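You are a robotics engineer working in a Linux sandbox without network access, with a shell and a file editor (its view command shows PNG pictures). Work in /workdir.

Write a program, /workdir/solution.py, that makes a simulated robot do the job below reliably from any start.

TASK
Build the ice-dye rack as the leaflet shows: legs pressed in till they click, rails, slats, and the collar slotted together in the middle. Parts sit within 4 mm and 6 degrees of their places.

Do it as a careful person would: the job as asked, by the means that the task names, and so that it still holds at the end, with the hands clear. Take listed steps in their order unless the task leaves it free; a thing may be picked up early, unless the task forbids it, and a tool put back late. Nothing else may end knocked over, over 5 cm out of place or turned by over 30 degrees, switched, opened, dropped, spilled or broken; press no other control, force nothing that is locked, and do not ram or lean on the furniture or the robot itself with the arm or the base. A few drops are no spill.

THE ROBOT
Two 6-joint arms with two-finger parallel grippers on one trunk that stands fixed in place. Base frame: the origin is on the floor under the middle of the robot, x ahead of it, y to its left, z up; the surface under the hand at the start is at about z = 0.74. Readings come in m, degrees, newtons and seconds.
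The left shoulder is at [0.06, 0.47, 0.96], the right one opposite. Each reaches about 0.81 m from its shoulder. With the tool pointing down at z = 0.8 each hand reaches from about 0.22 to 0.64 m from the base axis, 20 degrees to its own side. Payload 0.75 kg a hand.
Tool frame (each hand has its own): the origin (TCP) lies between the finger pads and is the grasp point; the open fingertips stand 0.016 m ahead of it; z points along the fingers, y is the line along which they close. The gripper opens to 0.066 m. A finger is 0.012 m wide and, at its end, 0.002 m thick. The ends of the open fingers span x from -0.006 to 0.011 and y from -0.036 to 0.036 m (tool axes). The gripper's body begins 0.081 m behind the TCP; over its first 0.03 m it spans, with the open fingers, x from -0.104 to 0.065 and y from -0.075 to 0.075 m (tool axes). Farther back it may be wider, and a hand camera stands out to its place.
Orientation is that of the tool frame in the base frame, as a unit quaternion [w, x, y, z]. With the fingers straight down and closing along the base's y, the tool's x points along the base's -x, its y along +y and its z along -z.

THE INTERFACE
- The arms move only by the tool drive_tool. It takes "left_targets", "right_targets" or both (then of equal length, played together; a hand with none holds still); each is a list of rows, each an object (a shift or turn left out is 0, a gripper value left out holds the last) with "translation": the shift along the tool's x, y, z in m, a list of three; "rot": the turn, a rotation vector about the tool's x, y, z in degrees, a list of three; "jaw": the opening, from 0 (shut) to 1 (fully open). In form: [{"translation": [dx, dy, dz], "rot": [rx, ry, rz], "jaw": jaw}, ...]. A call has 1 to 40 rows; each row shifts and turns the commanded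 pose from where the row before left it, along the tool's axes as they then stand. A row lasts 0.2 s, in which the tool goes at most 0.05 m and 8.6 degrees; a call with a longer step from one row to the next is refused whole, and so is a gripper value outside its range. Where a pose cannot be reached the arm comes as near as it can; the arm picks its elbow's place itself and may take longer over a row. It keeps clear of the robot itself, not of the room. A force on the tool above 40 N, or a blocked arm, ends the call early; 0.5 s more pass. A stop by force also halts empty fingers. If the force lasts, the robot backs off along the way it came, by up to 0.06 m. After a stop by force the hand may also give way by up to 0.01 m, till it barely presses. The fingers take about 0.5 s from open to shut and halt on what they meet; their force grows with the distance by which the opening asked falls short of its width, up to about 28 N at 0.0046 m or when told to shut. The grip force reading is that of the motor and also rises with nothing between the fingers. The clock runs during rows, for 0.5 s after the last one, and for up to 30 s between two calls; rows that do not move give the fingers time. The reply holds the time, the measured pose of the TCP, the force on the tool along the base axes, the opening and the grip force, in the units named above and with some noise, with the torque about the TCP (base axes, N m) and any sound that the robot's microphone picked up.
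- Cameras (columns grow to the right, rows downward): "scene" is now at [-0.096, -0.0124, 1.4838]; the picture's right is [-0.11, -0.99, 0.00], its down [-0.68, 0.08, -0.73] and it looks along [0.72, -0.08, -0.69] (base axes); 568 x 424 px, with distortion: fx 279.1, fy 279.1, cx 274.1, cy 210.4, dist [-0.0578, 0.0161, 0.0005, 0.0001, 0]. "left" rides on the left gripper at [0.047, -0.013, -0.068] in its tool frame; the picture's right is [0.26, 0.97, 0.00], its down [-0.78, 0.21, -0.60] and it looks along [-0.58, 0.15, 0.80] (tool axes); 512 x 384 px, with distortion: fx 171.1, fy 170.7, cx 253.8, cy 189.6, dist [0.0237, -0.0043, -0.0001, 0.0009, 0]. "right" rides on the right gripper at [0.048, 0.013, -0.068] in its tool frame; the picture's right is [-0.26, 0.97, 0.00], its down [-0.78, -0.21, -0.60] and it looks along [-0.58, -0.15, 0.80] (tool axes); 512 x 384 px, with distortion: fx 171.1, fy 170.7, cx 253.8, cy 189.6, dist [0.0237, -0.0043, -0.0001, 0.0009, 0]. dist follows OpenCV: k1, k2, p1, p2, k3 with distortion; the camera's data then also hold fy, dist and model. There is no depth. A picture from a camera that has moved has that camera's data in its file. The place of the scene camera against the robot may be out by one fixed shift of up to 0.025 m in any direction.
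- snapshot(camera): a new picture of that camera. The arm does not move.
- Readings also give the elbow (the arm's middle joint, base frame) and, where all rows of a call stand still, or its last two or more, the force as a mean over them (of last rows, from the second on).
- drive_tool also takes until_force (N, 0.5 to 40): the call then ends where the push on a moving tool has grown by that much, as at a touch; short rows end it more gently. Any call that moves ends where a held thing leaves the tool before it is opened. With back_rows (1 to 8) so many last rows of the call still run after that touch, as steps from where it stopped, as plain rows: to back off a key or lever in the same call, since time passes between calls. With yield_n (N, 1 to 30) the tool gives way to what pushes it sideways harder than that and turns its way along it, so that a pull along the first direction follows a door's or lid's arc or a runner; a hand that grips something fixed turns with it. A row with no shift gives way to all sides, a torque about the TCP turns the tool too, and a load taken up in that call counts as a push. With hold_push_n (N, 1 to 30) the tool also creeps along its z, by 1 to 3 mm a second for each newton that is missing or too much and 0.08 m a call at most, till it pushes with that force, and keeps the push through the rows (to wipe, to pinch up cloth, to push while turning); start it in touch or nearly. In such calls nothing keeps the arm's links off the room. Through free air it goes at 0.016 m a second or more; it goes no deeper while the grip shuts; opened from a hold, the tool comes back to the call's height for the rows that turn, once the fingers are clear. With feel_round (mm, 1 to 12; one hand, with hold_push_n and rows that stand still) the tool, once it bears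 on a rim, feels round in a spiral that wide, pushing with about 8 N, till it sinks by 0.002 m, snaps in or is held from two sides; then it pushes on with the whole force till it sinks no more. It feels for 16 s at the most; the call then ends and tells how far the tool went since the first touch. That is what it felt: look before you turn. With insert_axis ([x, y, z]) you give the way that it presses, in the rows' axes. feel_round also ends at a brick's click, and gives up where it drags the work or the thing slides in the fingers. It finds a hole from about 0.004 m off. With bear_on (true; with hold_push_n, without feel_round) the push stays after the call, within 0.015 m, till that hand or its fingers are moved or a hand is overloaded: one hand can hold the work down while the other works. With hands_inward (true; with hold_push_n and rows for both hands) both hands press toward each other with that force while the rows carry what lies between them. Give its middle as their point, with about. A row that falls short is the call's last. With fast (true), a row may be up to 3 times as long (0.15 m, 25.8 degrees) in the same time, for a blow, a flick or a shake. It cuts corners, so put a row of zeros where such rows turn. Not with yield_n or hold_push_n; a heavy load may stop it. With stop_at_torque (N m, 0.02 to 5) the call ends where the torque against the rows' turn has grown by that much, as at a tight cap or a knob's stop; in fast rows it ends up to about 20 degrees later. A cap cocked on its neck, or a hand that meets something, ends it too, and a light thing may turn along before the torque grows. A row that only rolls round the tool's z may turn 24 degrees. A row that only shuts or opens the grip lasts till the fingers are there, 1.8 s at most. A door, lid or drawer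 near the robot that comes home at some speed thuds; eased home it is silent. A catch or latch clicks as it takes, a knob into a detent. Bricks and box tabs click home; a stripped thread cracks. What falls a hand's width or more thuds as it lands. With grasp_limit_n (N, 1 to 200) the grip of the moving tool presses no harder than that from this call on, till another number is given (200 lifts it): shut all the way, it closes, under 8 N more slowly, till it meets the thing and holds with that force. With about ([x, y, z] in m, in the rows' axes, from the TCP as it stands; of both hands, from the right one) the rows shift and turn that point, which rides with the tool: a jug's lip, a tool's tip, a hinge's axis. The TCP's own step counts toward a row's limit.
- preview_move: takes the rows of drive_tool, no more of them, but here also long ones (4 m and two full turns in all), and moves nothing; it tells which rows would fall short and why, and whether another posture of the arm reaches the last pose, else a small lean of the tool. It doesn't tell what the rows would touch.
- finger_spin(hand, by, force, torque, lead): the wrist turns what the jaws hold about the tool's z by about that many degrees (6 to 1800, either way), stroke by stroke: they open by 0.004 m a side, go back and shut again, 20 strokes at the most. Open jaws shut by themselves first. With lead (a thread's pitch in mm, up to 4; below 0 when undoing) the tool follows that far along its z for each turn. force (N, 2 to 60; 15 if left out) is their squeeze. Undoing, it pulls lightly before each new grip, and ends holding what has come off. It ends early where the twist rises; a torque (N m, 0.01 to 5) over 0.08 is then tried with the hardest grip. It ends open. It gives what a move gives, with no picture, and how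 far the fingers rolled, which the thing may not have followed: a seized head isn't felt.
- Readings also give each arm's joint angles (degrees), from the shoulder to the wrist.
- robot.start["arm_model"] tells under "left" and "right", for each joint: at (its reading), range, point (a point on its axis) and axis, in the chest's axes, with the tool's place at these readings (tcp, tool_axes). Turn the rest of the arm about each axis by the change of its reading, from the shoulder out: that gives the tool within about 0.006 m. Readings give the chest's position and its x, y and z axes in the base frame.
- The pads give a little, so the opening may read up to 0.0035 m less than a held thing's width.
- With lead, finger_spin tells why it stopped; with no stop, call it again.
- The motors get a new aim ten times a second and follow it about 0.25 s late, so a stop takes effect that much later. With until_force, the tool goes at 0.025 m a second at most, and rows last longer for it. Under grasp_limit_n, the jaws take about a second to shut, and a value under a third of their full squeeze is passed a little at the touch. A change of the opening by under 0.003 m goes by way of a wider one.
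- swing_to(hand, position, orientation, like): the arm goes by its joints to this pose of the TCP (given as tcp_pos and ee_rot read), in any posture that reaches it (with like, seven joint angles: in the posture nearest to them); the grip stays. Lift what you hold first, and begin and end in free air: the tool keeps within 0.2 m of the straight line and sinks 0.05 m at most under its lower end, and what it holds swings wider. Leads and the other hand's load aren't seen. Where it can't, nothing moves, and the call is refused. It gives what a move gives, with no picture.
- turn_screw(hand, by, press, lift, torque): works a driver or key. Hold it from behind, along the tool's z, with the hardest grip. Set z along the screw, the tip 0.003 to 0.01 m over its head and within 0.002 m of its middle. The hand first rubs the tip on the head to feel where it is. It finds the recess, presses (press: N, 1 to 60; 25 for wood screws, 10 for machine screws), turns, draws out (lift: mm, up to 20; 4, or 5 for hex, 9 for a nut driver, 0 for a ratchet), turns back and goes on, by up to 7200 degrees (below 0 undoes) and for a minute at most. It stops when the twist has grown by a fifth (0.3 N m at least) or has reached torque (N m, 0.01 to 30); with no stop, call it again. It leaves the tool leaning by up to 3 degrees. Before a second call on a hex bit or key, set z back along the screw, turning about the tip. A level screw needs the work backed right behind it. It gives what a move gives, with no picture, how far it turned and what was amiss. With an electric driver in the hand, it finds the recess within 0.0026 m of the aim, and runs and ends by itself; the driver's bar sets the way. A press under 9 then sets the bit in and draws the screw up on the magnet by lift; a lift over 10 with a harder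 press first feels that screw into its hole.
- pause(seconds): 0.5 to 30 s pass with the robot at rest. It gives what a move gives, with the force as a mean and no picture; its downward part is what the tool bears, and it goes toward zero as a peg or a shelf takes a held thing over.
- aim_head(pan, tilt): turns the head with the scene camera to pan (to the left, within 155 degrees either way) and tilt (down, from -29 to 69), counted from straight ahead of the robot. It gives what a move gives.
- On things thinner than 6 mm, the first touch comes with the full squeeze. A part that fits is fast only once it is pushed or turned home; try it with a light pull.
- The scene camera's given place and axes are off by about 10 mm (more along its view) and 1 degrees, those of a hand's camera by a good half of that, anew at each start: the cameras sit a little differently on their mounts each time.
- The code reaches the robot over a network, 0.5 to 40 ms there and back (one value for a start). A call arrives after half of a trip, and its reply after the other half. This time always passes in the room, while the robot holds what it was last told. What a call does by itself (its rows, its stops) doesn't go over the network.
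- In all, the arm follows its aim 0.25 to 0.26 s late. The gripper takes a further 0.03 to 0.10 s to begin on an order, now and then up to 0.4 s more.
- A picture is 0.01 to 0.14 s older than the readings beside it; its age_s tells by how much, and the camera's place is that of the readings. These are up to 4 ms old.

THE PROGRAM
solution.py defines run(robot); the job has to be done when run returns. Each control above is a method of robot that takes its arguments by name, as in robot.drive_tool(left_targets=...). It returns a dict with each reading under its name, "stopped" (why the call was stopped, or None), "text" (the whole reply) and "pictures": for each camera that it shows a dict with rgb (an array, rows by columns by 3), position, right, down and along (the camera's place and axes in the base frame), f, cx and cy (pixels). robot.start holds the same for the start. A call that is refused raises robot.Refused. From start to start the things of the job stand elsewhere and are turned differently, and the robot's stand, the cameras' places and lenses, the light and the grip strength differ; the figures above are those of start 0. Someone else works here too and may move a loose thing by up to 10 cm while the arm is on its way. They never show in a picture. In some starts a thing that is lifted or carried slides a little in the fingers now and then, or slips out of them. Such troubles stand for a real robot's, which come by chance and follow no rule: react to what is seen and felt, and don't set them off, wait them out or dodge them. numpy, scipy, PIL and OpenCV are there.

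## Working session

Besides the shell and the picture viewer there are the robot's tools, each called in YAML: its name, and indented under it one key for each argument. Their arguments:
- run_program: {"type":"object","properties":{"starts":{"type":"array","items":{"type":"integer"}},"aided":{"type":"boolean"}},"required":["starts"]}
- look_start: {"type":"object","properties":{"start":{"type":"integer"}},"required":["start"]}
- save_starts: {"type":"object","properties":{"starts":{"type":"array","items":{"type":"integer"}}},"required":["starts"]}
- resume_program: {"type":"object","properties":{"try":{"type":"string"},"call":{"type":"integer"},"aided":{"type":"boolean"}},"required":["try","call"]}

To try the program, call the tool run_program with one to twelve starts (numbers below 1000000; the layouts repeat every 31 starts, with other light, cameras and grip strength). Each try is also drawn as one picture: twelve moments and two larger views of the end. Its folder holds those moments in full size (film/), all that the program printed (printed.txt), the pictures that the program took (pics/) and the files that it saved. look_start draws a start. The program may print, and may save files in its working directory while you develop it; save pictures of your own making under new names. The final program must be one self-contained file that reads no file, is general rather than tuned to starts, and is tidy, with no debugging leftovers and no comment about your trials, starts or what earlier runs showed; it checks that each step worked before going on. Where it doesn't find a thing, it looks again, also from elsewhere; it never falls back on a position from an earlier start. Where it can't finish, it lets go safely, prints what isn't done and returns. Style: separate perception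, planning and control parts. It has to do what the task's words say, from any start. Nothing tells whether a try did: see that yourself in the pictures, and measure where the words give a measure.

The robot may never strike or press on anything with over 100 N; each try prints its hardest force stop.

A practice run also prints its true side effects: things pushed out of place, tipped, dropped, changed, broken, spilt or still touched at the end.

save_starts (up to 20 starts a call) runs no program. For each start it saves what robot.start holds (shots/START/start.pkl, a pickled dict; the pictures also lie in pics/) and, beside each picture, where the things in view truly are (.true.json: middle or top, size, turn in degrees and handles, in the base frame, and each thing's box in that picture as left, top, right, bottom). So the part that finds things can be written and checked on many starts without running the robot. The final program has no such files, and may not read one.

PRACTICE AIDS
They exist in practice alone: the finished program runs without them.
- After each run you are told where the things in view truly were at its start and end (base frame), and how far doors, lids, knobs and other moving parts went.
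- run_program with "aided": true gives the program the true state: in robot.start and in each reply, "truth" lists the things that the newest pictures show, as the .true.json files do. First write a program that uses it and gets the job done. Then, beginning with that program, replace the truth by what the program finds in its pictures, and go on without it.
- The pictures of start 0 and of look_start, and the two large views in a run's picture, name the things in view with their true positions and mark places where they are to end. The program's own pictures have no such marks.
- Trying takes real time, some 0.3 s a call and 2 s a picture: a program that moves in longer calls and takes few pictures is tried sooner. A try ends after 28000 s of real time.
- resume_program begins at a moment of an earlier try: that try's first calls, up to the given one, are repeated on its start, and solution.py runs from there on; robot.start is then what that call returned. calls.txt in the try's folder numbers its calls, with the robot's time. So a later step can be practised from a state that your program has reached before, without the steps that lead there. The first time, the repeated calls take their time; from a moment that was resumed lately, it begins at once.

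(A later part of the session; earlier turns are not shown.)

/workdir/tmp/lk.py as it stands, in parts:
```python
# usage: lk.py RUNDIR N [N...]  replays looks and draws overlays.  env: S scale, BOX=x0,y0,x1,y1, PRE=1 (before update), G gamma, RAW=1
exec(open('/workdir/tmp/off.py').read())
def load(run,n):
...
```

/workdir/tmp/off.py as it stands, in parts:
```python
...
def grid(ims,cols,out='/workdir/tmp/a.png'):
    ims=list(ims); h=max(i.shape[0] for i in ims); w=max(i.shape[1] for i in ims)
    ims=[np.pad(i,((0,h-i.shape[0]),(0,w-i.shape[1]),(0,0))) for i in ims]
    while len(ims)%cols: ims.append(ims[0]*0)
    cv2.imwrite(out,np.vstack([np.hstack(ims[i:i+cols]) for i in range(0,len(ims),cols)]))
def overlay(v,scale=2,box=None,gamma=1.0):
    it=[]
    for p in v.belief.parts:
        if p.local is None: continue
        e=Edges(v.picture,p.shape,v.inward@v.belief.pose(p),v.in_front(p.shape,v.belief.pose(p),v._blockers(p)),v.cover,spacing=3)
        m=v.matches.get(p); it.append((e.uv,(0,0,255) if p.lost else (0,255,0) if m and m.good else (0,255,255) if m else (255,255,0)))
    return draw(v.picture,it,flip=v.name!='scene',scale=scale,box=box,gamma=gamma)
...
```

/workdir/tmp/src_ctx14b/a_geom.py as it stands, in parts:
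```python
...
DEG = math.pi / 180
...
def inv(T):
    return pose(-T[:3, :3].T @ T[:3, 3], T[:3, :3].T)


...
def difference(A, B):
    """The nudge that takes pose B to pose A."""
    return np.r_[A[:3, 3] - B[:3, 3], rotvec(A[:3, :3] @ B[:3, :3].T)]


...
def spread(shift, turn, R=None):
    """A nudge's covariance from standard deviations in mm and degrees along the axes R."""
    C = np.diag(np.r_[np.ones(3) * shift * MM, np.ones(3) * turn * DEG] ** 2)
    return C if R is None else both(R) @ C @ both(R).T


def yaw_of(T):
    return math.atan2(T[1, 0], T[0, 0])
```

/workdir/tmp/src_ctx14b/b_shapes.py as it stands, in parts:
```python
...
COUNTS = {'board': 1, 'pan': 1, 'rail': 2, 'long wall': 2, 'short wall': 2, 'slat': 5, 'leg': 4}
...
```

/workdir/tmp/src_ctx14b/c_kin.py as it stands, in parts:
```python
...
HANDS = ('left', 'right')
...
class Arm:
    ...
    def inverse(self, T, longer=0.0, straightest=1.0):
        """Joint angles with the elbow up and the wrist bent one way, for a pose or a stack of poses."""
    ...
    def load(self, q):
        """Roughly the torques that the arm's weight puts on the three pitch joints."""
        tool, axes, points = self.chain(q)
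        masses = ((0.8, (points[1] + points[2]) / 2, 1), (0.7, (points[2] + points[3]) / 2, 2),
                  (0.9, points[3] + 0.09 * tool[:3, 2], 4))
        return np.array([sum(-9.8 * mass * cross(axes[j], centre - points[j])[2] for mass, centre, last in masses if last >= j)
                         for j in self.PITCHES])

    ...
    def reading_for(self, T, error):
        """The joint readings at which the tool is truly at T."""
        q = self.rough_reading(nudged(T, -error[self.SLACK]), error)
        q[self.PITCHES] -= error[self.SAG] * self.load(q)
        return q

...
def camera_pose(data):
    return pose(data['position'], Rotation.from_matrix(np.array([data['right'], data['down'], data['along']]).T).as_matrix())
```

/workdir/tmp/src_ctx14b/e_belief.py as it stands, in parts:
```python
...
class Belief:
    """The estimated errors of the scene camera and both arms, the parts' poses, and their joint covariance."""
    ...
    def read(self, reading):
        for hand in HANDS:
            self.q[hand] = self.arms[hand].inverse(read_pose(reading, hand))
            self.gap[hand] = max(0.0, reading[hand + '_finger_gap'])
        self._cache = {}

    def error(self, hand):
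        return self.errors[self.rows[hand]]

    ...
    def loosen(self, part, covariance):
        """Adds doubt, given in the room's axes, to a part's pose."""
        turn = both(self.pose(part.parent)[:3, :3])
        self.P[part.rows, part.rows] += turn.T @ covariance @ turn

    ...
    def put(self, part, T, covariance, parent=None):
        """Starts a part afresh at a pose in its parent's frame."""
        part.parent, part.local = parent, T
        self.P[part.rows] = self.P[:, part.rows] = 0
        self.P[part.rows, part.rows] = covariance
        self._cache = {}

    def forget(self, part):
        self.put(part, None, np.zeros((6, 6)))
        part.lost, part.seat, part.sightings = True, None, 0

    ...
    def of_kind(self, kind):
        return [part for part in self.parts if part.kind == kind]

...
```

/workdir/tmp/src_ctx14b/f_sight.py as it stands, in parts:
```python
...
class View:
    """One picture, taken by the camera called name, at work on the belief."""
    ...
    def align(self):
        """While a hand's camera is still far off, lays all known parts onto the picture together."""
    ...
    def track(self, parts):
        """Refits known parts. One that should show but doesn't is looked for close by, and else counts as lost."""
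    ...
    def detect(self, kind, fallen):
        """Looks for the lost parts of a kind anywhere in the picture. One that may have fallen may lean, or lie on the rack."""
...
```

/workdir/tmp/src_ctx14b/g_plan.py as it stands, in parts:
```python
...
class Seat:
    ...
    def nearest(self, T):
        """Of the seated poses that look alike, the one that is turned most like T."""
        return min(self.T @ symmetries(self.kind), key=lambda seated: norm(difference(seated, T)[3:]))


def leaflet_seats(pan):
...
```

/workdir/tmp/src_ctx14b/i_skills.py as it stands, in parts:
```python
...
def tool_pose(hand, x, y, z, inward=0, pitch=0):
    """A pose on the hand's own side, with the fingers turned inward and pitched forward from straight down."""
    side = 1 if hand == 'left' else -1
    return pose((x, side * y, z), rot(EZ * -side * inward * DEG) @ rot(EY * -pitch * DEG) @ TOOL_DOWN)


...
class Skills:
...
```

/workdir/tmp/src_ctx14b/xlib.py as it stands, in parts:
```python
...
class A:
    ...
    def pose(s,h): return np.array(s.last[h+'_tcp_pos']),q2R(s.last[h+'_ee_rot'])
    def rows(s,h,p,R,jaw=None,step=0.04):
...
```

```bash
cd /workdir; cat tmp/off.py; sed -n 1,110p src/g_plan.py; tmp/ev.sh runs/034* runs/035* runs/038*
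```

```text
import os; os.environ['OMP_NUM_THREADS']=os.environ['OPENBLAS_NUM_THREADS']='1'
import resource; resource.setrlimit(resource.RLIMIT_DATA,(1400<<20,1400<<20))
import sys,pickle,json,time,glob
for f in sorted(glob.glob('/workdir/src/[a-w]_*.py')): exec(compile(open(f).read(),f,'exec'))
np.set_printoptions(precision=2,suppress=True,linewidth=200)
KIND={'drip pan':'pan','notched rail':'rail','rack slat':'slat','rack leg':'leg','long collar wall':'long wall','short collar wall':'short wall'}
def draw(pic,items,flip=True,scale=2,box=None,gamma=1.0):
    im=cv2.resize((255*(pic.rgb/255)**gamma).astype(np.uint8)[:,:,::-1],None,fx=scale,fy=scale,interpolation=cv2.INTER_CUBIC).copy()
    for uv,col in items:
        for u in uv: cv2.circle(im,(int(round((u[0]+0.5)*scale*16-8)),int(round((u[1]+0.5)*scale*16-8))),10,col,-1,cv2.LINE_AA,4)
    if box: im=im[box[1]*scale:box[3]*scale,box[0]*scale:box[2]*scale]
    return im[::-1,::-1].copy() if flip else im
def grid(ims,cols,out='/workdir/tmp/a.png'):
    ims=list(ims); h=max(i.shape[0] for i in ims); w=max(i.shape[1] for i in ims)
    ims=[np.pad(i,((0,h-i.shape[0]),(0,w-i.shape[1]),(0,0))) for i in ims]
    while len(ims)%cols: ims.append(ims[0]*0)
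    cv2.imwrite(out,np.vstack([np.hstack(ims[i:i+cols]) for i in range(0,len(ims),cols)]))
def overlay(v,scale=2,box=None,gamma=1.0):
    it=[]
    for p in v.belief.parts:
        if p.local is None: continue
        e=Edges(v.picture,p.shape,v.inward@v.belief.pose(p),v.in_front(p.shape,v.belief.pose(p),v._blockers(p)),v.cover,spacing=3)
        m=v.matches.get(p); it.append((e.uv,(0,0,255) if p.lost else (0,255,0) if m and m.good else (0,255,255) if m else (255,255,0)))
    return draw(v.picture,it,flip=v.name!='scene',scale=scale,box=box,gamma=gamma)
def compare(b,truth):
    """errors of the belief against truth (mm), and the truth things that are missed"""
    out=[];missed=[];used=set()
    pairs=np.array([b.pose(p)[:3,3]-t['centre'] for t in truth if t['name'] in KIND for p in b.parts if p.kind==KIND[t['name']] and not p.lost] or [np.zeros(3)])
    votes=(np.linalg.norm(pairs[:,None,:2]-pairs[None,:,:2],axis=2)<0.012)*(np.linalg.norm(pairs[:,:2],axis=1)<0.07)[:,None]
    off=pairs[votes[votes.sum(1).argmax()]].mean(0) if votes.any() else np.zeros(3)
    for t in truth:
        if t['name'] not in KIND: continue
        c=[(norm(b.pose(p)[:2,3]-off[:2]-t['centre'][:2]),i,p) for i,p in enumerate(b.parts) if p.kind==KIND[t['name']] and not p.lost and i not in used]
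        if not c or min(c)[0]>0.035: missed.append((KIND[t['name']],t['centre'][:2],t['tilt'])); continue
        _,i,p=min(c); used.add(i); T=b.pose(p); tilt=math.degrees(math.acos(np.clip(T[2,2],-1,1)))
        out.append((p,(T[:3,3]-t['centre']-off)*1000,0 if p.kind=='slat' else tilt-t['tilt']))
    false=[(p.kind,b.pose(p)[:3,3].round(3).tolist()) for i,p in enumerate(b.parts) if i and not p.lost and i not in used]
    compare.off=off
    return out,missed,false


# ======================================================================================
# Planning, part 1: where the parts belong, and the ways to hold them
# ======================================================================================
class Seat:
    """A place T for a part, in the frame of base: the pan, or None for the room.

    The part is free above the height entry and guided below the height guided; step counts as on the leaflet.
    """
    PLAY = {'leg': (0.25, 0.25, 0.3, 0.4, 0.4, 90), 'rail': (0.5, 0.5, 0.3, 1.0, 0.2, 0.3), 'slat': (90, 0.4, 0.3, 1.0, 0.3, 0.3),
            'long wall': (90, 90, 0.4, 1.0, 0.3, 90), 'short wall': (90, 90, 0.5, 1.5, 0.5, 90)}

    def __init__(self, kind, T, base=None, step=0, entry=0.0, guided=0.0):
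        self.kind, self.T, self.base, self.step, self.entry, self.guided = kind, T, base, step, entry, guided

    def grip(self):
        """How closely the seat fixes its part, as an information matrix in the frame of base."""
        play = np.array(self.PLAY[self.kind])
        return np.linalg.inv(spread(play[:3], play[3:], self.T[:3, :3]))

    def nearest(self, T):
        """Of the seated poses that look alike, the one that is turned most like T."""
        return min(self.T @ symmetries(self.kind), key=lambda seated: norm(difference(seated, T)[3:]))


def leaflet_seats(pan):
    steps = [('leg', itertools.product((-105, 105), (-68, 68)), 29.5, 0, 13.4, 9),
             ('rail', [(0, -68), (0, 68)], 60.7, 0, 12.3, 7),
             ('slat', [(36 * k, 0) for k in range(-2, 3)], 69.7, 90, 8, 7),
             ('long wall', [(0, -46), (0, 46)], 95.7, 0, 0, 0),
             ('short wall', [(-66, 0), (66, 0)], 95.7, 90, 40, 14)]
    return [Seat(kind, flat_pose(x * MM, y * MM, z * MM, yaw * DEG), pan, step, entry * MM, guided * MM)
            for step, (kind, places, z, yaw, entry, guided) in enumerate(steps, 2) for x, y in places]


@functools.lru_cache(maxsize=None)
def symmetries(kind):
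    """The turns that leave a part looking the same."""
    return np.array([flat_pose(0, 0, 0, a * DEG) for a in range(0, 360, 15 if kind == 'leg' else 180)])


class Grasp:
    """The tool's pose T in a part's frame, the direction it comes from, and the width between the fingers in mm.

    Fingers that close from a start askew to T turn the part square to themselves. Each of the slacks
    is an opening beyond the width, with its price.
    """

    def __init__(self, T, approach, width, cost=0.0, slacks=((22, 0.0), (11, 0.3)), start=None):
        self.T, self.approach, self.width, self.cost, self.slacks = T, approach, width, cost, slacks
        self.start = T if start is None else start
        self.heading = self.start[:3, :3] @ T[:3, :3].T @ approach

    def askew(self, angle):
        """The same grasp, begun with the tool rolled about the part's length."""
        pivot = apply(self.T, (0.002, 0, 0.008))
        start = pose(pivot, rot(EX * angle)) @ pose(-pivot) @ self.T
        return Grasp(self.T, self.approach, self.width, self.cost + 0.8 + 2 * abs(angle), self.slacks, start)


def grasp_family(approach, closing, width, depth, sites, cost=0.0, **options):
    """Grasps through each site at several leans, with the fingertips' lowest corner depth mm beyond the site."""
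    upright = np.array([cross(closing, approach), closing, approach]).T
    for site, lean in itertools.product(sites, np.arange(-45, 46, 15) * DEG):
        R = upright @ rot(EY * lean)
        advance = (depth - 8 * abs(math.sin(lean))) / math.cos(lean)
        origin = np.array(site) + R @ (-2, 0, advance - 16)
        off_centre = norm(np.array(site) - approach * (site @ approach)) / 70
        yield Grasp(pose(origin * MM, R), approach, width, cost + 0.6 * (lean / (45 * DEG)) ** 2 + 0.7 * off_centre ** 2, **options)


def grasp_sites(kind):
    """The arguments of grasp_family for each side that a kind of part may rest on."""
    def along(places, z=0.0):
        return [np.array([x, 0, z]) for x in sorted({sign * x for x in places for sign in (1, -1)})]

    return {
        'leg': [(-EZ, EY, 18, 13, [EZ * 8]), (EX, EY, 18, 6.5, [EZ * z for z in (-24, -12, 0, 12)])],
        'slat': [(-EZ, EY, 12, 4, along((0, 20, 40, 52)))],
        'rail': [(-EZ, EY, 18, 4, along((0, 18, 36, 54, 72), -4)), (EZ, EY, 18, 6, along((18, 54))),
                 (EY, EZ, 22, 6, along((18, 54)))],
        'long wall': [(-EZ, EY, 10, 10, along((0, 20, 40), 8)), (EZ, EY, 10, 10, along((0, 45), -8)),
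                      (EY, EZ, 40, 3, along((0, 22, 44)))],
        'short wall': [(-EZ, EY, 10, 8, along((0, 15, 30, 58), 10)), (EZ, EY, 10, 10, along((0, 25), -8)),
                       (EY, EZ, 40, 3, along((0, 24)))],
        'pan': [(-EZ, EY, 2.4, 6, [np.array([x, 98.6, 4]) for x in (-60, -30, 0, 30, 60)]),
                (-EZ, EX, 2.4, 6, [np.array([133.5, y, 4]) for y in (-30, 0, 30)])]}[kind]


@functools.lru_cache(maxsize=None)
def grasps_for(kind):
    """Every grasp that can set a kind of part down."""
    return [grasp for family in grasp_sites(kind) for grasp in grasp_family(*family)]


@functools.lru_cache(maxsize=None)
def picks_for(kind):
    """Adds the grasps for parts that lie awkwardly: with the hand turned round, askew, or by a wall's end tooth."""
    grasps = list(grasps_for(kind))
    grasps += [grasp for approach, closing, *rest in grasp_sites(kind) if not approach[2]
               for grasp in grasp_family(approach, -closing, *rest, cost=0.3)]
    if kind not in ('leg', 'pan'):
        grasps += [grasp.askew(angle * DEG) for grasp in grasps_for(kind) for angle in (-30, -15, 15, 30)
                   if grasp.approach[2] and grasp.T[:3, 2] @ grasp.approach > 0.8]
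    if kind in ('long wall', 'short wall'):
        width, middle, up = (18.35, 80.8, 1) if kind == 'long wall' else (16.35, 59.8, -1)
        sites = [np.array([x, 0, z * up]) for x in (-middle, middle) for z in (10, 14, 17, 21)]
        teeth = [grasp for closing in (EX, -EX) for grasp in grasp_family(EY, closing, width, 3.5, sites, 1.0, slacks=((7, 0.0),))]
        grasps += [grasp for grasp in teeth if distance(make_fingers(width + 7), grasp.T, SHAPES[kind], np.eye(4)) > MM]
034_start142 764.9 re-sl:1
034_start225 1399.0 search:5 takeF:2 re-sh:1 re-ra:1 re-lo:1 STOP(the held thing left th):1
034_start231 656.2 
034_start233 662.2 
034_start237 779.3 search:2 re-sl:1 STOP(the held thing left th):1
034_start239 701.5 
034_start242 791.8 search:3 Dle-15:1 STOP(the held thing left th):1 takeF:1 re-sl:1
034_start243 752.6 
034_start245 721.4 Dsh:1
034_start247 1214.6 re-ra:1
035_start713 697.7 re-lo:1
035_start715 719.0 takeF:1 re-lo:1
035_start718 678.9 takeF:1
035_start724 712.8 
035_start725 646.1 
035_start728 746.8 Dle-15:1 re-sl:1
035_start730 793.0 search:16 takeF:8 re-ra:1 Dra:3 pu-ra:1 rethink:4
035_start734 665.9 search:2 takeF:1
035_start736 592.8 
035_start737 726.2 re-sl:1
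038_start801 750.3 
038_start804 1076.7 search:2 re-sl:1 re-sh:1
038_start806 851.8 search:2 re-sl:3 STOP(the held thing left th):1
038_start808 795.0 Dle-30:1 takeF:1
038_start811 730.2 search:2 takeF:1
038_start814 739.1 takeF:1 re-lo:1
038_start817 788.3 Dle-15:1 Dsl:2 pu-sl:1
038_start819 799.0 Dle-30:1
038_start825 725.8 
038_start826 706.5 takeF:1 re-sl:1
```

```bash
cd /workdir; for r in 038_start804 034_start247 034_start225; do echo == $r; grep -E "> (reseat|confirm|review|search|move)|ACCEPT" runs/$r/debug.txt | sed -E 's/\[site[^]]*\]//g' | cut -c1-120 | awk '$1>330' | head -48; done
```

```text
== 038_start804
 341.6   49  > move plan c0.4 ra2 l lean 30 open 40 c0.0] -> l lean 30 open 40 c0.1] seat(rail 0 -68)
 381.8   51    ACCEPT? ra2 [-0.3 -0.4 -0. ] 0.5 mm 0.2 deg
 381.8   51  > move plan c0.0 ra3 l lean 0 open 40 c0.0] -> l lean 0 open 40 c0.0] seat(rail 0 68)
 412.8   53    ACCEPT? ra3 [ 0.4 -0.3 -0.1] 0.4 mm 0.5 deg
 412.8   53  > review 4
 421.8   53  > move plan c1.0 sl10 l lean -30 open 34 c0.4] -> l lean -30 open 34 c0.3] seat(slat -72 0)
 452.9   54    ACCEPT? sl10 [-0.2  0.7 -0. ] 0.7 mm 0.1 deg
 452.9   54  > move plan c0.7 sl13 l lean -15 open 34 c0.0] -> l lean -15 open 23 c0.5] seat(slat -36 0)
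 483.0   55    ACCEPT? sl13 [ 0.3  1.  -0. ] 1.1 mm 0.3 deg
 483.0   56  > move plan c0.4 sl12 l lean -15 open 34 c0.0] -> l lean -15 open 23 c0.3] seat(slat 0 0)
 512.3   57    ACCEPT? sl12 [-0.2 -0.4 -0.1] 0.4 mm 0.1 deg
 512.3   57  > move plan c0.4 sl14 l lean 0 open 34 c0.0] -> l lean 0 open 23 c0.3] seat(slat 36 0)
 541.8   58    ACCEPT? sl14 [-0.  -0.3 -0.1] 0.4 mm 0.2 deg
 541.8   58  > move plan c0.3 sl11 l lean 0 open 34 c0.0] -> l lean 0 open 23 c0.3] seat(slat 72 0)
 569.4   58    ACCEPT? sl11 [-0.1  1.4 -0. ] 1.4 mm 0.2 deg
 569.4   58  > review 5
 578.0   59  > move plan c0.4 lo5 r lean -30 open 32 c0.1] -> r lean -30 open 32 c0.0] seat(long wall 0 -46)
 603.3   60    ACCEPT? lo5 [-0.2 -0.2  0.1] 0.3 mm 0.2 deg
 603.3   60  > move plan c0.2 lo4 r lean 15 open 32 c0.0] -> r lean 15 open 32 c0.1] seat(long wall 0 46)
 632.2   61    ACCEPT? lo4 [-0.3  1.3 -0.1] 1.3 mm 0.2 deg
 632.2   61  > review 6
 644.9   62  > move plan c3.4 sh8 r lean 45 open 32 c0.0] HANDOVER -> l lean 15 open 32 c0.1] seat(short wall 66 0)
 715.0   64    ACCEPT? sh8 [ 0.  -0.4  0. ] 0.4 mm 0.2 deg
 715.0   64    > confirm sh8 seat(short wall 66 0) 0.4
 721.6   65  > confirm sl11 seat(slat 72 0) 2
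 736.2   66   > reseat sl11 seat(slat 72 0)
 736.2   66  > review 4
 745.3   67  > move plan c0.3 sh8 l lean 0 open 32 c0.0] -> l lean 0 open 32 c0.0] seat(short wall 394 208)
 771.7   68  > search
 774.7   70  > move plan c0.6 lo4 r lean -15 open 32 c0.0] -> r lean -15 open 32 c0.0] seat(long wall 394 -200)
 805.3   72  > move plan c0.6 lo5 l lean -30 open 32 c0.0] -> l lean -30 open 32 c0.0] seat(long wall 598 124)
 830.7   73  > move plan c0.7 sl11 l lean 0 open 23 c0.3] -> l lean 0 open 23 c0.3] seat(slat 72 0)
 859.5   74    ACCEPT? sl11 [-0.3 -0.9 -0.2] 1.0 mm 0.2 deg
 859.5   74  > review 5
 868.1   75  > move plan c0.2 lo4 r lean -15 open 32 c0.0] -> r lean -15 open 32 c0.0] seat(long wall 0 46)
 900.9   76    ACCEPT? lo4 [ 0.3  0.6 -0. ] 0.7 mm 0.2 deg
 900.9   76  > move plan c0.4 lo5 l lean -15 open 32 c0.0] -> l lean -15 open 32 c0.1] seat(long wall 0 -46)
 933.3   77    ACCEPT? lo5 [ 1.3  0.5 -0. ] 1.4 mm 0.6 deg
 933.3   77  > review 6
 941.7   78  > move plan c0.0 sh8 l lean 0 open 32 c0.0] -> l lean 0 open 32 c0.0] seat(short wall 66 0)
 978.9   79    ACCEPT? sh8 [-1.4 -1.1  0. ] 1.8 mm 0.4 deg
 978.9   79  > move plan c0.1 sh7 r lean -15 open 32 c0.0] -> r lean -15 open 32 c0.0] seat(short wall -66 0)
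1017.0   81    ACCEPT? sh7 [-1.2  2.   2. ] 3.1 mm 0.8 deg
1017.0   81    > confirm sh7 seat(short wall -66 0) 0.4
1026.1   81     > reseat sh7 seat(short wall -66 0)
1051.8   82      ACCEPT? sh7 [-0.3 -1.  -0.1] 1.1 mm 0.1 deg
1051.8   82  > review None
1064.0   83  > confirm sh8 seat(short wall 66 0) 2
== 034_start247
 382.5   46    ACCEPT? sl10 [-0.6  0.8  0.3] 1.0 mm 0.5 deg
 382.5   46  > move plan c1.3 sl12 l lean 30 open 34 c0.2] -> l lean 30 open 23 c0.8] seat(slat -36 0)
 419.5   47    ACCEPT? sl12 [-0.5 -0.8 -0. ] 1.0 mm 0.2 deg
 419.5   48  > move plan c0.6 sl14 l lean -15 open 34 c0.0] -> l lean -15 open 23 c0.4] seat(slat 0 0)
 450.6   49    ACCEPT? sl14 [-0.7 -1.4 -0. ] 1.6 mm 0.2 deg
 450.6   49  > move plan c0.4 sl13 l lean -15 open 34 c0.0] -> l lean -15 open 23 c0.3] seat(slat 36 0)
 477.0   50    ACCEPT? sl13 [-0.1  0.9 -0. ] 0.9 mm 0.1 deg
 477.0   50  > move plan c0.3 sl11 l lean 0 open 34 c0.0] -> l lean 0 open 23 c0.3] seat(slat 72 0)
 503.1   51    ACCEPT? sl11 [-0.3 -1.  -0. ] 1.0 mm 0.1 deg
 503.1   51  > review 5
 517.4   52  > move plan c0.1 lo5 r lean -15 open 32 c0.1] -> r lean -15 open 32 c0.0] seat(long wall 0 -46)
 546.9   53    ACCEPT? lo5 [-0.3  0.3  0.1] 0.5 mm 0.2 deg
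 546.9   53  > move plan c0.2 lo4 r lean 15 open 32 c0.0] -> r lean 15 open 32 c0.0] seat(long wall 0 46)
 583.7   54    ACCEPT? lo4 [-0.2  0.2  0. ] 0.3 mm 0.6 deg
 583.7   54  > review 6
 593.7   55  > confirm ra3 seat(rail 0 -68) 2
 593.7   55   > reseat ra3 seat(rail 0 -68)
 593.7   55  > review 3
 608.1   56  > move plan c0.5 lo4 r lean 0 open 32 c0.0] -> r lean 0 open 32 c0.0] seat(long wall 358 -260)
 637.5   57  > confirm sl10 seat(slat -72 0) 2
 643.8   58  > move plan c0.6 lo5 l lean -30 open 32 c0.0] -> l lean -30 open 32 c0.0] seat(long wall 538 64)
 669.2   61  > move plan c0.8 sl10 r lean 15 open 23 c0.3] -> r lean 15 open 34 c0.0] seat(slat 346 -332)
 696.7   63  > move plan c1.1 sl14 l lean 15 open 23 c0.4] -> l lean 15 open 34 c0.0] seat(slat 346 208)
 728.2   64  > move plan c0.9 sl12 r lean -15 open 34 c0.0] -> r lean -15 open 34 c0.2] seat(slat 562 -104)
 753.2   65  > move plan c0.9 sl11 l lean 0 open 23 c0.3] -> l lean 0 open 34 c0.0] seat(slat 346 280)
 778.2   66  > move plan c0.7 sl13 l lean 15 open 34 c0.1] -> l lean 15 open 34 c0.0] seat(slat 502 280)
 804.3   68  > move plan c0.1 ra3 r lean -15 open 40 c0.0] -> r lean -15 open 40 c0.0] seat(rail 0 -68)
 833.4   69    ACCEPT? ra3 [-0.6  0.1 -0. ] 0.6 mm 0.0 deg
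 833.4   69  > review 4
 841.9   69  > move plan c0.1 sl10 r lean 0 open 34 c0.1] -> r lean 0 open 34 c0.0] seat(slat -72 0)
 872.9   70    ACCEPT? sl10 [ 0.1 -0.7 -0. ] 0.8 mm 0.1 deg
 872.9   70  > move plan c0.8 sl12 r lean 15 open 34 c0.3] -> r lean 15 open 23 c0.3] seat(slat -36 0)
 911.0   71    ACCEPT? sl12 [ 0.3 -0.7 -0. ] 0.7 mm 0.3 deg
 911.0   72  > move plan c0.6 sl11 l lean 15 open 34 c0.0] -> l lean 15 open 23 c0.5] seat(slat 0 0)
 945.0   73    ACCEPT? sl11 [-0.2 -1.  -0. ] 1.0 mm 0.3 deg
 945.0   73  > move plan c0.4 sl14 l lean 15 open 34 c0.0] -> l lean 15 open 23 c0.4] seat(slat 36 0)
 978.7   74    ACCEPT? sl14 [ 0.1 -0.7 -0.1] 0.7 mm 0.3 deg
 978.7   74  > move plan c0.3 sl13 l lean 0 open 34 c0.0] -> l lean 0 open 23 c0.3] seat(slat 72 0)
1007.3   75    ACCEPT? sl13 [-0.3 -1.7  0. ] 1.7 mm 0.2 deg
1007.3   75  > review 5
1020.8   76  > move plan c0.1 lo4 r lean 0 open 32 c0.0] -> r lean 0 open 32 c0.0] seat(long wall 0 46)
1049.5   76    ACCEPT? lo4 [ 0.  -0.8  0. ] 0.8 mm 0.2 deg
1049.5   77  > move plan c0.3 lo5 l lean -30 open 32 c0.0] -> l lean -30 open 32 c0.0] seat(long wall 0 -46)
1082.1   77    ACCEPT? lo5 [0.4 0.7 0. ] 0.8 mm 0.4 deg
1082.1   77  > review 6
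1096.5   78  > move plan c0.5 sh7 r lean 30 open 32 c0.0] -> r lean 30 open 32 c0.2] seat(short wall 66 0)
1136.9   80    ACCEPT? sh7 [-0.6  1.4 -0. ] 1.5 mm 0.3 deg
1136.9   80  > confirm lo4 seat(long wall 0 46) 2
== 034_start225
 336.8   47    ACCEPT? ra2 [-0.2 -0.4 -0.1] 0.4 mm 0.1 deg
 336.8   47  > review 4
 351.5   48  > move plan c1.4 sl12 l lean -45 open 34 c0.4] -> l lean -45 open 34 c0.4] seat(slat -72 0)
 381.9   49    ACCEPT? sl12 [-0.1  0.5 -0.2] 0.6 mm 0.3 deg
 381.9   49  > move plan c1.2 sl10 l lean 15 open 34 c0.0] -> l lean 15 open 23 c1.0] seat(slat -36 0)
 412.9   50    ACCEPT? sl10 [ 0.  -0.3 -0. ] 0.3 mm 0.1 deg
 412.9   51  > move plan c0.5 sl14 l lean -15 open 34 c0.0] -> l lean -15 open 23 c0.3] seat(slat 0 0)
 447.6   52    ACCEPT? sl14 [-0.2 -0.1 -0. ] 0.2 mm 0.4 deg
 447.6   52  > move plan c0.4 sl11 l lean -15 open 34 c0.0] -> l lean -15 open 23 c0.3] seat(slat 36 0)
 475.7   53    ACCEPT? sl11 [-0.2 -0.9  0. ] 0.9 mm 0.1 deg
 475.7   53  > move plan c0.3 sl13 l lean 0 open 34 c0.0] -> l lean 0 open 23 c0.3] seat(slat 72 0)
 505.5   54    ACCEPT? sl13 [-0.4 -0.6 -0. ] 0.7 mm 0.1 deg
 505.5   54  > review 5
 520.1   55  > move plan c0.1 lo5 r lean -15 open 32 c0.0] -> r lean -15 open 32 c0.0] seat(long wall 0 -46)
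 555.4   56    ACCEPT? lo5 [-0.6 -0.1  0.1] 0.7 mm 0.7 deg
 555.4   56  > move plan c0.8 lo4 r lean -15 open 32 c0.7] -> r lean -15 open 32 c0.0] seat(long wall 0 46)
 588.5   57    ACCEPT? lo4 [-0.5 -0.2  0.3] 0.6 mm 0.6 deg
 588.5   58  > review 6
 597.0   58  > move plan c0.6 sh7 r lean 30 open 32 c0.0] -> r lean 30 open 32 c0.3] seat(short wall 66 0)
 634.4   59    ACCEPT? sh7 [-1.2 -0.5 -0.4] 1.4 mm 0.3 deg
 634.4   60  > move plan c1.7 sh8 r lean -30 open 21 c0.5] -> r lean -30 open 32 c0.9] seat(short wall -66 0)
 675.2   61    ACCEPT? sh8 [-2.7 10.4  1. ] 10.8 mm 3.3 deg
 675.2   61    > confirm sh8 seat(short wall -66 0) 0.4
 682.2   62     > reseat sh8 seat(short wall -66 0)
 707.8   64      ACCEPT? sh8 [0.9 1.8 1. ] 2.2 mm 0.9 deg
 707.8   64  > confirm ra3 seat(rail 0 -68) 2
 707.8   64   > reseat ra3 seat(rail 0 -68)
 707.8   64  > confirm lo5 seat(long wall 0 -46) 2
 717.7   65   > reseat lo5 seat(long wall 0 -46)
 739.3   66    ACCEPT? lo5 [0.1 2.8 0.1] 2.8 mm 0.5 deg
 739.3   66    > confirm lo5 seat(long wall 0 -46) 0.4
 749.4   67  > confirm lo4 seat(long wall 0 46) 2
 762.4   68  > confirm lo5 seat(long wall 0 -46) 2
 776.1   69  > review 3
 788.8   70  > move plan c0.3 sh7 l lean 0 open 32 c0.0] -> l lean 0 open 32 c0.0] seat(short wall 346 160)
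 811.5   71  > move plan c0.3 sh8 r lean 0 open 32 c0.0] -> r lean 0 open 32 c0.0] seat(short wall 358 -212)
 837.5   72  > move plan c0.6 lo5 r lean -30 open 32 c0.0] -> r lean -30 open 32 c0.1] seat(long wall 538 -68)
 861.8   73  > move plan c0.6 lo4 r lean 0 open 32 c0.0] -> r lean 0 open 32 c0.0] seat(long wall 346 -308)
 886.6   76  > move plan c0.8 sl12 r lean 0 open 23 c0.3] -> r lean 0 open 34 c0.0] seat(slat 466 -344)
 908.9   77  > move plan c0.9 sl11 l lean 0 open 23 c0.3] -> l lean 0 open 34 c0.0] seat(slat 514 232)
 935.9   79  > move plan c0.5 sl13 l lean 0 open 34 c0.0] -> l lean 0 open 34 c0.0] seat(slat 346 268)
 959.9   80  > move plan c1.0 sl10 r lean 0 open 23 c0.3] -> r lean 0 open 34 c0.0] seat(slat 430 -404)
 985.6   81  > move plan c1.0 sl14 r lean 0 open 34 c0.0] -> r lean 0 open 34 c0.0] seat(slat 610 -368)
1010.5   82  > move plan c0.1 ra3 r lean -15 open 40 c0.0] -> r lean -15 open 40 c0.0] seat(rail 0 -68)
1038.3   83    ACCEPT? ra3 [ 0.  -0.6 -0.1] 0.6 mm 0.4 deg
1038.3   83  > review 4
1047.3   84  > move plan c0.0 sl11 l lean 0 open 34 c0.0] -> l lean 0 open 34 c0.0] seat(slat 72 0)
1076.6   85    ACCEPT? sl11 [-0.7 -0.4 -0.1] 0.8 mm 0.2 deg
```

```bash
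cd /workdir; cat > tmp/rp.py <<'EOF'
# replay pictures of an unaided run with the parts put where they truly were
exec(open('/workdir/tmp/off.py').read())
from PIL import Image
start=pickle.load(open('/workdir/shots/1012/start.pkl','rb'))
b=Belief(start); seats=leaflet_seats(b.pan)
def data(n):
    d=json.load(open(f'/workdir/runs/039_start1012/pics/{n}.json')); d['rgb']=np.array(Image.open(f'/workdir/runs/039_start1012/pics/{n}.png').convert('RGB')); return d
def nm(x): return '%s%d'%(x.kind[:2],(x.rows.start-66)//6)
def study(n,gap=0.066,search=(),show=False):
    d=data(n); cam=n.split('_')[1]
    for h in HANDS: b.q[h]=b.arms[h].reading_for(tool_pose(h,*Skills.PARKED),b.error(h)); b.gap[h]=0.066
    if cam in HANDS: b.q[cam]=b.arms[cam].inverse(camera_pose(d)@inv(b.arms[cam].mount)); b.gap[cam]=gap
    b._cache={}
    v=View(b,cam,d)
    if cam in HANDS: v.align()
    v.track(b.parts)
    for k in search: v.detect(k,False)
    if show: print(n,' '.join('%s:%.2f/%.2f%s'%(nm(p),m.score,m.seen,'' if m.good else '!')+('L' if p.lost else '') for p,m in v.matches.items() if p.kind in('slat','rail')),'| sl', np.array([(p.local-p.seat.T)[:3,3]*1000 for p in b.of_kind('slat') if p.seat])[:,1])
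    return v
names=sorted((os.path.basename(p)[:-4] for p in glob.glob('/workdir/runs/039_start1012/pics/*.png')),key=lambda n:int(n.split('_')[0]))
print(names[:14])
study(names[3],search=COUNTS)
for n in names[4:10]: study(n,search=list(COUNTS)[1:])
print(b.pose(b.pan)[:3,3],yaw_of(b.pose(b.pan))/DEG)
for p in b.parts[2:]: b.forget(p)
for s in seats:
    p=next(p for p in b.of_kind(s.kind) if p.lost); b.put(p,s.T.copy(),spread(np.array([.7,.7,.3]),.3),b.pan); p.lost=False; p.seat=s; p.sightings=5
b.loosen(b.pan,spread(np.array([2,2,.1]),np.array([.02,.02,1])))
print([(nm(p),p.seat.T[:2,3]*1000) for p in b.of_kind('slat') if p.seat])
ims=[]
for n in '618_right 621_right 624_left 628_right 630_right 632_right 635_left 639_right 641_right 644_left'.split():
    v=study(n,show=True); ims.append(overlay(v,2,(110,110,400,340)))
grid(ims[:6],3)
EOF
timeout 300 python3 tmp/rp.py
```

```text
['000_scene', '000_left', '000_right', '007_scene', '010_left', '011_right', '014_left', '015_right', '018_left', '021_right', '024_right', '026_right', '037_right', '039_right']
[ 0.44 -0.06  0.76] -1.1577080878616197
[('sl10', array([-72.,   0.])), ('sl11', array([-36.,   0.])), ('sl12', array([0., 0.])), ('sl13', array([36.,  0.])), ('sl14', array([72.,  0.]))]
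618_right ra2:0.63/0.34 ra3:0.71/0.39 sl10:0.89/0.13 sl11:0.76/0.37 sl12:0.93/0.67 sl13:0.91/0.77 sl14:0.80/0.43 | sl [-0.16  0.27 -1.08 -0.61 -0.54]
621_right ra2:0.71/0.53 ra3:0.88/0.18 sl10:0.88/0.39 sl11:0.90/0.71 sl12:0.80/0.71 sl13:0.77/0.57 | sl [ 0.52  0.53 -1.24 -0.52 -0.55]
624_left ra2:0.53/0.10! ra3:0.84/0.49 sl10:0.63/0.35 sl11:0.81/0.60 sl12:0.97/0.58 sl13:0.94/0.38 | sl [ 0.17  0.44 -1.28 -0.54 -0.56]
628_right ra2:0.82/0.33 ra3:0.82/0.23 sl10:0.53/0.52! sl11:0.41/0.37! sl12:0.97/0.47 sl13:0.88/0.32 sl14:0.80/0.08 | sl [ 0.11  0.44 -1.27 -0.55 -0.5 ]
630_right ra2:0.70/0.67 ra3:0.74/0.13 sl10:0.57/0.45 sl11:0.71/0.70 sl12:0.97/0.43 sl13:0.86/0.57 sl14:0.90/0.18 | sl [ 0.05  0.47 -1.21 -0.5  -0.48]
632_right ra2:0.69/0.07 ra3:0.70/0.50 sl10:0.14/0.28! sl11:0.76/0.32 sl12:0.92/0.73 sl13:0.72/0.77 sl14:0.89/0.26 | sl [ 0.04  0.47 -1.19 -0.54 -0.49]
635_left ra2:0.68/0.30 ra3:0.86/0.32 sl10:0.62/0.49 sl11:0.40/0.26! sl12:0.95/0.31 sl13:0.93/0.21 | sl [-0.03  0.48 -1.18 -0.52 -0.46]
639_right ra2:0.78/0.33 ra3:0.54/0.34! sl10:0.53/0.55! sl11:0.66/0.71 sl12:0.94/0.51 sl13:0.94/0.42 sl14:0.76/0.10 | sl [-0.02  0.47 -1.18 -0.52 -0.45]
641_right ra2:0.75/0.56 ra3:0.87/0.18 sl10:0.91/0.39 sl11:0.89/0.70 sl12:0.78/0.73 sl13:0.78/0.60 | sl [ 0.04  0.48 -1.22 -0.52 -0.45]
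644_left ra2:0.48/0.11! ra3:0.83/0.50 sl10:0.58/0.37 sl11:0.83/0.61 sl12:0.96/0.59 sl13:0.96/0.40 | sl [-0.02  0.44 -1.26 -0.53 -0.46]
```

```bash
cd /workdir; awk '$1>632 && $1<746' runs/038_start804/debug.txt | grep -E "look|confirm|reseat|inspect|ACCEPT" | sed -E 's/ (le|lo|ra|pa|bo)[0-9]+:[0-9.]+\/[0-9.]+( bad)?//g; s/ d\[[^]]*\] \[[^]]*\]//g' | cut -c1-170; cat tmp/tr.py; grep -n "def off_seat" -A14 src/g_plan.py;  grep -n "def can_ease" -A12 src/g_plan.py; grep -n "def viewpoints" -A30 src/g_plan.py
```

```text
 632.2   61     look 101 right sl11:0.78/0.8 sl13:0.72/0.5 sl12:0.97/0.7 sl14:0.97/0.7
 632.2   61    ACCEPT? lo4 [-0.3  1.3 -0.1] 1.3 mm 0.2 deg
 639.0   61   look 102 left sl10:0.95/0.3 sl11:0.85/0.6 sl12:0.86/0.6 sl13:0.84/0.4 sl14:0.91/0.6
 644.9   62   look 103 right sl10:0.74/0.7 sl11:0.90/0.4 sl12:0.92/0.7 sl13:0.82/0.6 sl14:0.84/0.4
 648.8   62    look 104 right sh8:0.88/1.0 sh7:0.95/0.2
 650.2   62    look 105 right sh8:0.89/1.0 sh7:0.93/0.4
 666.4   63     look 106 right sh8:0.76/0.7 sl11:0.94/0.7 sl13:0.84/0.7 sl10:0.97/0.5
 670.5   63      look 107 left sh8:0.77/1.0 sl12:0.84/0.5 sl11:0.66/0.5 sl13:0.85/0.7
 672.3   63      look 108 left sh8:0.85/1.0 LOST sl11:0.56/0.3 sl12:0.70/0.4 sl13:0.79/0.8
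 693.9   64     look 109 left sh8:0.32/0.5 bad sl12:0.71/0.8 sl13:0.64/0.8 sl14:0.19/0.3 bad sl11:0.77/0.7
 695.4   64     look 110 left sl12:0.76/0.7 sl13:0.75/0.8 sl14:0.73/0.3 sl11:0.85/0.7
 715.0   64     look 111 left sh8:0.43/1.0 LOST sl12:0.85/0.8 sl13:0.73/0.7 sl14:0.77/0.9 sl11:0.27/0.9 LOST
 715.0   64    ACCEPT? sh8 [ 0.  -0.4  0. ] 0.4 mm 0.2 deg
 715.0   64    > confirm sh8 seat(short wall 66 0) 0.4
 715.0   65     > inspect sh8 2
 718.5   65      look 112 left sh8:0.85/0.7 sl10:0.94/0.8 sl11:0.32/0.3 LOST sl12:0.85/0.7 sl13:0.83/0.8 sl14:0.83/0.4
 721.6   65      look 113 left sh8:0.94/1.0 sl10:0.94/0.2 sl11:0.53/0.5 LOST sl12:0.88/0.5 sl13:0.92/0.4 sl14:0.93/0.6
 721.6   65  > confirm sl11 seat(slat 72 0) 2
 721.6   65   > inspect sl11 2
 723.8   65    look 114 left sh8:0.96/1.0 sl10:0.91/0.2 sl11:0.56/0.5 sl12:0.94/0.4 sl13:0.95/0.3 sl14:0.77/0.5
 726.8   66    look 115 left sh8:0.88/0.5 sl10:0.93/0.8 sl11:0.43/0.3 bad sl12:0.83/0.7 sl13:0.75/0.7 sl14:0.63/0.3
 731.5   66    look 116 left sh8:0.96/1.0 sl10:0.89/0.6 sl11:0.71/0.2 bad sl12:0.89/0.4 sl13:0.87/0.5 sl14:0.85/0.8
 736.2   66    look 117 left sh8:0.83/0.5 sl10:0.94/0.7 sl11:0.39/0.3 bad sl12:0.85/0.7 sl13:0.88/0.7
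 736.2   66   > reseat sl11 seat(slat 72 0)
 739.2   67   look 118 left sh8:0.95/0.5 sl10:0.93/0.3 sl11:0.46/0.4 bad sl12:0.88/0.6 sl13:0.88/0.4 sl14:0.89/0.6
 745.3   67   look 119 right sh8:0.79/0.6 sl10:0.75/0.6 sl12:0.93/0.7 sl13:0.88/0.6 sl14:0.73/0.5
# truth of parts in the pan's frame over a range of looks (only changes are shown).  usage: tr.py RUN prefix,prefix N0 N1
import sys,pickle,numpy as np,math,re
np.set_printoptions(precision=1,suppress=True,linewidth=200)
KIND={'drip pan':'pa','notched rail':'ra','rack slat':'sl','rack leg':'le','long collar wall':'lo','short collar wall':'sh'}
run,kinds,a,b=sys.argv[1],sys.argv[2].split(','),int(sys.argv[3]),int(sys.argv[4])
times={int(m[2]):float(m[1]) for m in re.finditer(r'^\s*(\S+)\s+\d+\s+look (\d+)',open(f'/workdir/runs/{run}/debug.txt').read(),re.M)}
pan=None; seen=[]
for n in range(1,b+1):
    try: tr=pickle.load(open(f'/workdir/runs/{run}/looks/{n:03d}.pkl','rb'))[5]
    except FileNotFoundError: break
    tr=tr['things'] if isinstance(tr,dict) else tr
    if n==a and len(sys.argv)>5: print(tr[0])
    for t in tr:
        if t['name']=='drip pan': pan=t
    if n<a: continue
    th=math.radians(pan['yaw']); R=np.array([[math.cos(th),math.sin(th),0],[-math.sin(th),math.cos(th),0],[0,0,1]]); out=[]
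    for t in tr:
        k=KIND.get(t['name'])
        if k in kinds:
            key=[x for x in t if 'turn' in x or 'yaw' in x][0]; c=np.array(t['centre']); sig=np.r_[c*1000,t[key],t.get('tilt',0)]
            if any(np.abs(sig-s).max()<1.1 for s in seen): continue
            seen.append(sig); p=R@(c-pan['centre'])*1000 if k!='pa' else c*1000
            out.append('%s%s y%.1f t%s'%(k,p,(t[key]-(k!='pa')*math.degrees(th)+45)%180-45,t.get('tilt','-')))
    if out: print(n,times.get(n),' '.join(out))
251:    def off_seat(self, part, seat):
252-        """The distance and the angle between a part and its seat."""
253-        own = inv(self.belief.pose(seat.base) @ seat.T) @ self.belief.pose(part)
254-        if part.kind == 'leg':
255-            return norm(own[:3, 3]), angle_between(own[:3, 2], EZ)
256-        sides = [pose(R=rot(EX * k * math.pi / 2)) for k in range(4 if part.kind == 'slat' else 1)]
257-        return norm(own[:3, 3]), min(norm(rotvec((own @ side @ turn)[:3, :3])) for side in sides for turn in symmetries(part.kind))
258-
259-    def can_ease(self, part, seat):
260-        """Whether a part is so near its seat that it can be slid there without being lifted out."""
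261-        x, y, z = apply(inv(self.belief.pose(seat.base) @ seat.T), self.belief.pose(part)[:3, 3]) / MM
262-        along, across, above = {'slat': (20, 1.8, 3.5), 'long wall': (12, 8, 4), 'short wall': (10, 10, 17)}.get(part.kind, (0, 0, 0))
263-        return not part.lost and abs(x) < along and abs(y) < across and abs(z) < above and self.off_seat(part, seat)[1] < 9 * DEG
264-
265-    def near_edge(self, x):
259:    def can_ease(self, part, seat):
260-        """Whether a part is so near its seat that it can be slid there without being lifted out."""
261-        x, y, z = apply(inv(self.belief.pose(seat.base) @ seat.T), self.belief.pose(part)[:3, 3]) / MM
262-        along, across, above = {'slat': (20, 1.8, 3.5), 'long wall': (12, 8, 4), 'short wall': (10, 10, 17)}.get(part.kind, (0, 0, 0))
263-        return not part.lost and abs(x) < along and abs(y) < across and abs(z) < above and self.off_seat(part, seat)[1] < 9 * DEG
264-
265-    def near_edge(self, x):
266-        """The price of having a part close to the table's front edge."""
267-        return ramp(x - self.belief.pose(self.belief.board)[0, 3], -0.11, -0.2)
268-
269-    def over_pan(self, part):
270-        centre = apply(inv(self.belief.pose(self.belief.pan)), self.belief.pose(part)[:3, 3])
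271-        return (np.abs(centre[:2]) < self.belief.pan.shape.half[:2]).all()
491:    def viewpoints(self, point, reach):
492-        """Hands and tool poses whose camera looks at a point from reach away: the easiest, then unlike ones."""
493-        options = []
494-        for hand, turn, pitch in itertools.product(HANDS, (0, -60, 60), (-15, 0, 15, 30)):
495-            arm = self.belief.arms[hand]
496-            heading = math.atan2(*(point - arm.shoulder)[1::-1]) + turn * DEG
497-            R = rot(EZ * heading) @ rot(EY * -pitch * DEG) @ TOOL_DOWN
498-            camera = pose(R=R) @ arm.mount
499-            T = pose(point - camera[:3, 2] * reach - camera[:3, 3], R)
500-            options.append([float(self.strain(hand, T)) + (pitch + 15) / 40 + abs(turn) / 300, hand, T, heading])
501-        while True:
502-            best = min(options, key=lambda option: option[0])
503-            if not np.isfinite(best[0]):
504-                return
505-            if self.gap_to_things(make_gripper(66), best[2], [], 0.03) > 0.025:
506-                yield best[1], best[2]
507-                for option in options:
508-                    option[0] += 1.5 * ramp(abs(wrap(option[3] - best[3])), 70 * DEG, 0)
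509-            best[0] = np.inf
510-
511-    def way_in(self):
512-        """If the left arm stands beyond the airer's post: joint readings that draw it back under the bar, and in."""
513-        belief, arm, q = self.belief, self.belief.arms['left'], self.belief.q['left']
514-        post = math.atan2(*(apply(belief.pose(belief.board), AIRER_POST) - arm.shoulder)[1::-1])
515-        clear, on_edge = max(q[0], post + 23 * DEG), np.array([0, 12, -90]) * DEG
516-        wrists = [rot(EZ * waist) @ (reach, 0, 0.235) for waist, reach in
517-                  ((clear, 0.42), (clear, 0.3), (clear, 0.18), (clear, 0.07), (-10 * DEG, 0.07), (-10 * DEG, 0.15))]
518-        joints = [q] + [arm.inverse(pose(arm.shoulder + wrist + EZ * arm.links[2])) for wrist in wrists]
519-        return [np.r_[each[:3], on_edge] for each in joints if q[0] > post]
520-
521-    def route(self, hand, q_goal):
```

```bash
cd /workdir; python3 tmp/tr.py 038_start804 sl,sh,lo 101 119; S=2 C=3 RAW= BOX=100,80,420,360 timeout 200 python3 tmp/lk.py 038_start804 111 112 113 114 116 117 | cut -c1-250;  python3 - <<'E'
exec(open('/workdir/tmp/lk.py').read().split("if __name__")[0])
for n in range(110,119):
    b,*_=load('038_start804',n); p=b.parts[11]
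    print(n,p.lost,None if not p.seat else (difference(p.local,p.seat.nearest(p.local))*np.r_[[1000]*3,[57.3]*3]))
E
```

```text
101 632.2 sl[-37.   -0.6  69. ] y0.0 t0 sl[35.  -0.4 69. ] y1.0 t0 sl[ 0.  0. 69.] y0.0 t0 sl[-72.   -1.3  69. ] y0.0 t0 sl[72.   0.3 69. ] y0.0 t0 lo[ -0.2 -48.   95. ] y0.0 t0 sh[331.9 122.8   8. ] y0.0 t0 lo[-0.8 46.  95. ] y0.0 t0 sh[407.6 -28.9   8. ] y-3.0 t0
106 666.4 sh[ 19.5  29.3 211. ] y-5.0 t29
109 693.9 sh[-65.   -3.1 180. ] y90.0 t0
110 695.4 sh[-64.   -3.1 155. ] y90.0 t1
111 715.0 sh[-66.   -0.2  95. ] y90.0 t1
111 left pa1:0.61/0.4 sh8:0.43/1.0! lo4:0.73/0.6 sl12:0.85/0.8 sl13:0.73/0.7 sl14:0.77/0.9 sl11:0.27/0.9!
112 left bo0:0.91/0.4 pa1:0.76/0.4 ra2:0.40/0.7! ra3:0.59/0.4! lo4:0.79/1.0 lo5:0.78/1.0 sh8:0.85/0.7 sl10:0.94/0.8 sl11:0.32/0.3! sl12:0.85/0.7 sl13:0.83/0.8 sl14:0.83/0.4
113 left bo0:0.91/0.6 pa1:0.82/0.4 ra2:0.63/0.2 ra3:0.83/0.4 lo4:0.87/0.3 lo5:0.89/0.9 sh8:0.94/1.0 sl10:0.94/0.2 sl11:0.53/0.5! sl12:0.88/0.5 sl13:0.92/0.4 sl14:0.93/0.6
114 left bo0:0.87/0.6 pa1:0.80/0.4 ra2:0.75/0.1 ra3:0.77/0.3 lo4:0.81/0.3 lo5:0.90/0.9 sh8:0.96/1.0 sl10:0.91/0.2 sl11:0.56/0.5 sl12:0.94/0.4 sl13:0.95/0.3 sl14:0.77/0.5 le18:0.63/0.2
116 left bo0:0.88/0.3 pa1:0.84/0.4 ra2:0.74/0.1 ra3:0.69/0.7 lo4:0.81/0.9 lo5:0.86/0.4 sh8:0.96/1.0 sl10:0.89/0.6 sl11:0.71/0.2! sl12:0.89/0.4 sl13:0.87/0.5 sl14:0.85/0.8 le20:0.64/0.2
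117 left bo0:0.89/0.3 pa1:0.79/0.4 ra2:0.73/0.4 ra3:0.49/0.2! lo4:0.90/0.9 lo5:0.80/0.7 sh8:0.83/0.5 sl10:0.94/0.7 sl11:0.39/0.3! sl12:0.85/0.7 sl13:0.88/0.7 le18:0.71/0.2 le19:0.65/0.2
110 False [-0.11  1.01 -0.15 -0.23  0.34  0.18]
111 False [-0.12  1.03 -0.14 -0.27  0.31  0.16]
112 True [-0.12  0.98 -0.16 -0.24  0.31  0.16]
113 True [-0.09  0.94 -0.21 -0.24  0.31  0.15]
114 True [-0.  0.  0. -0. -0. -0.]
115 False [ 1.77  4.77  1.24 -2.07 -0.33  1.63]
116 False [ 2.02  4.68  1.71 -1.63 -1.38  1.69]
117 False [ 1.87  4.65  1.55 -1.67 -0.66  1.64]
118 False None
```

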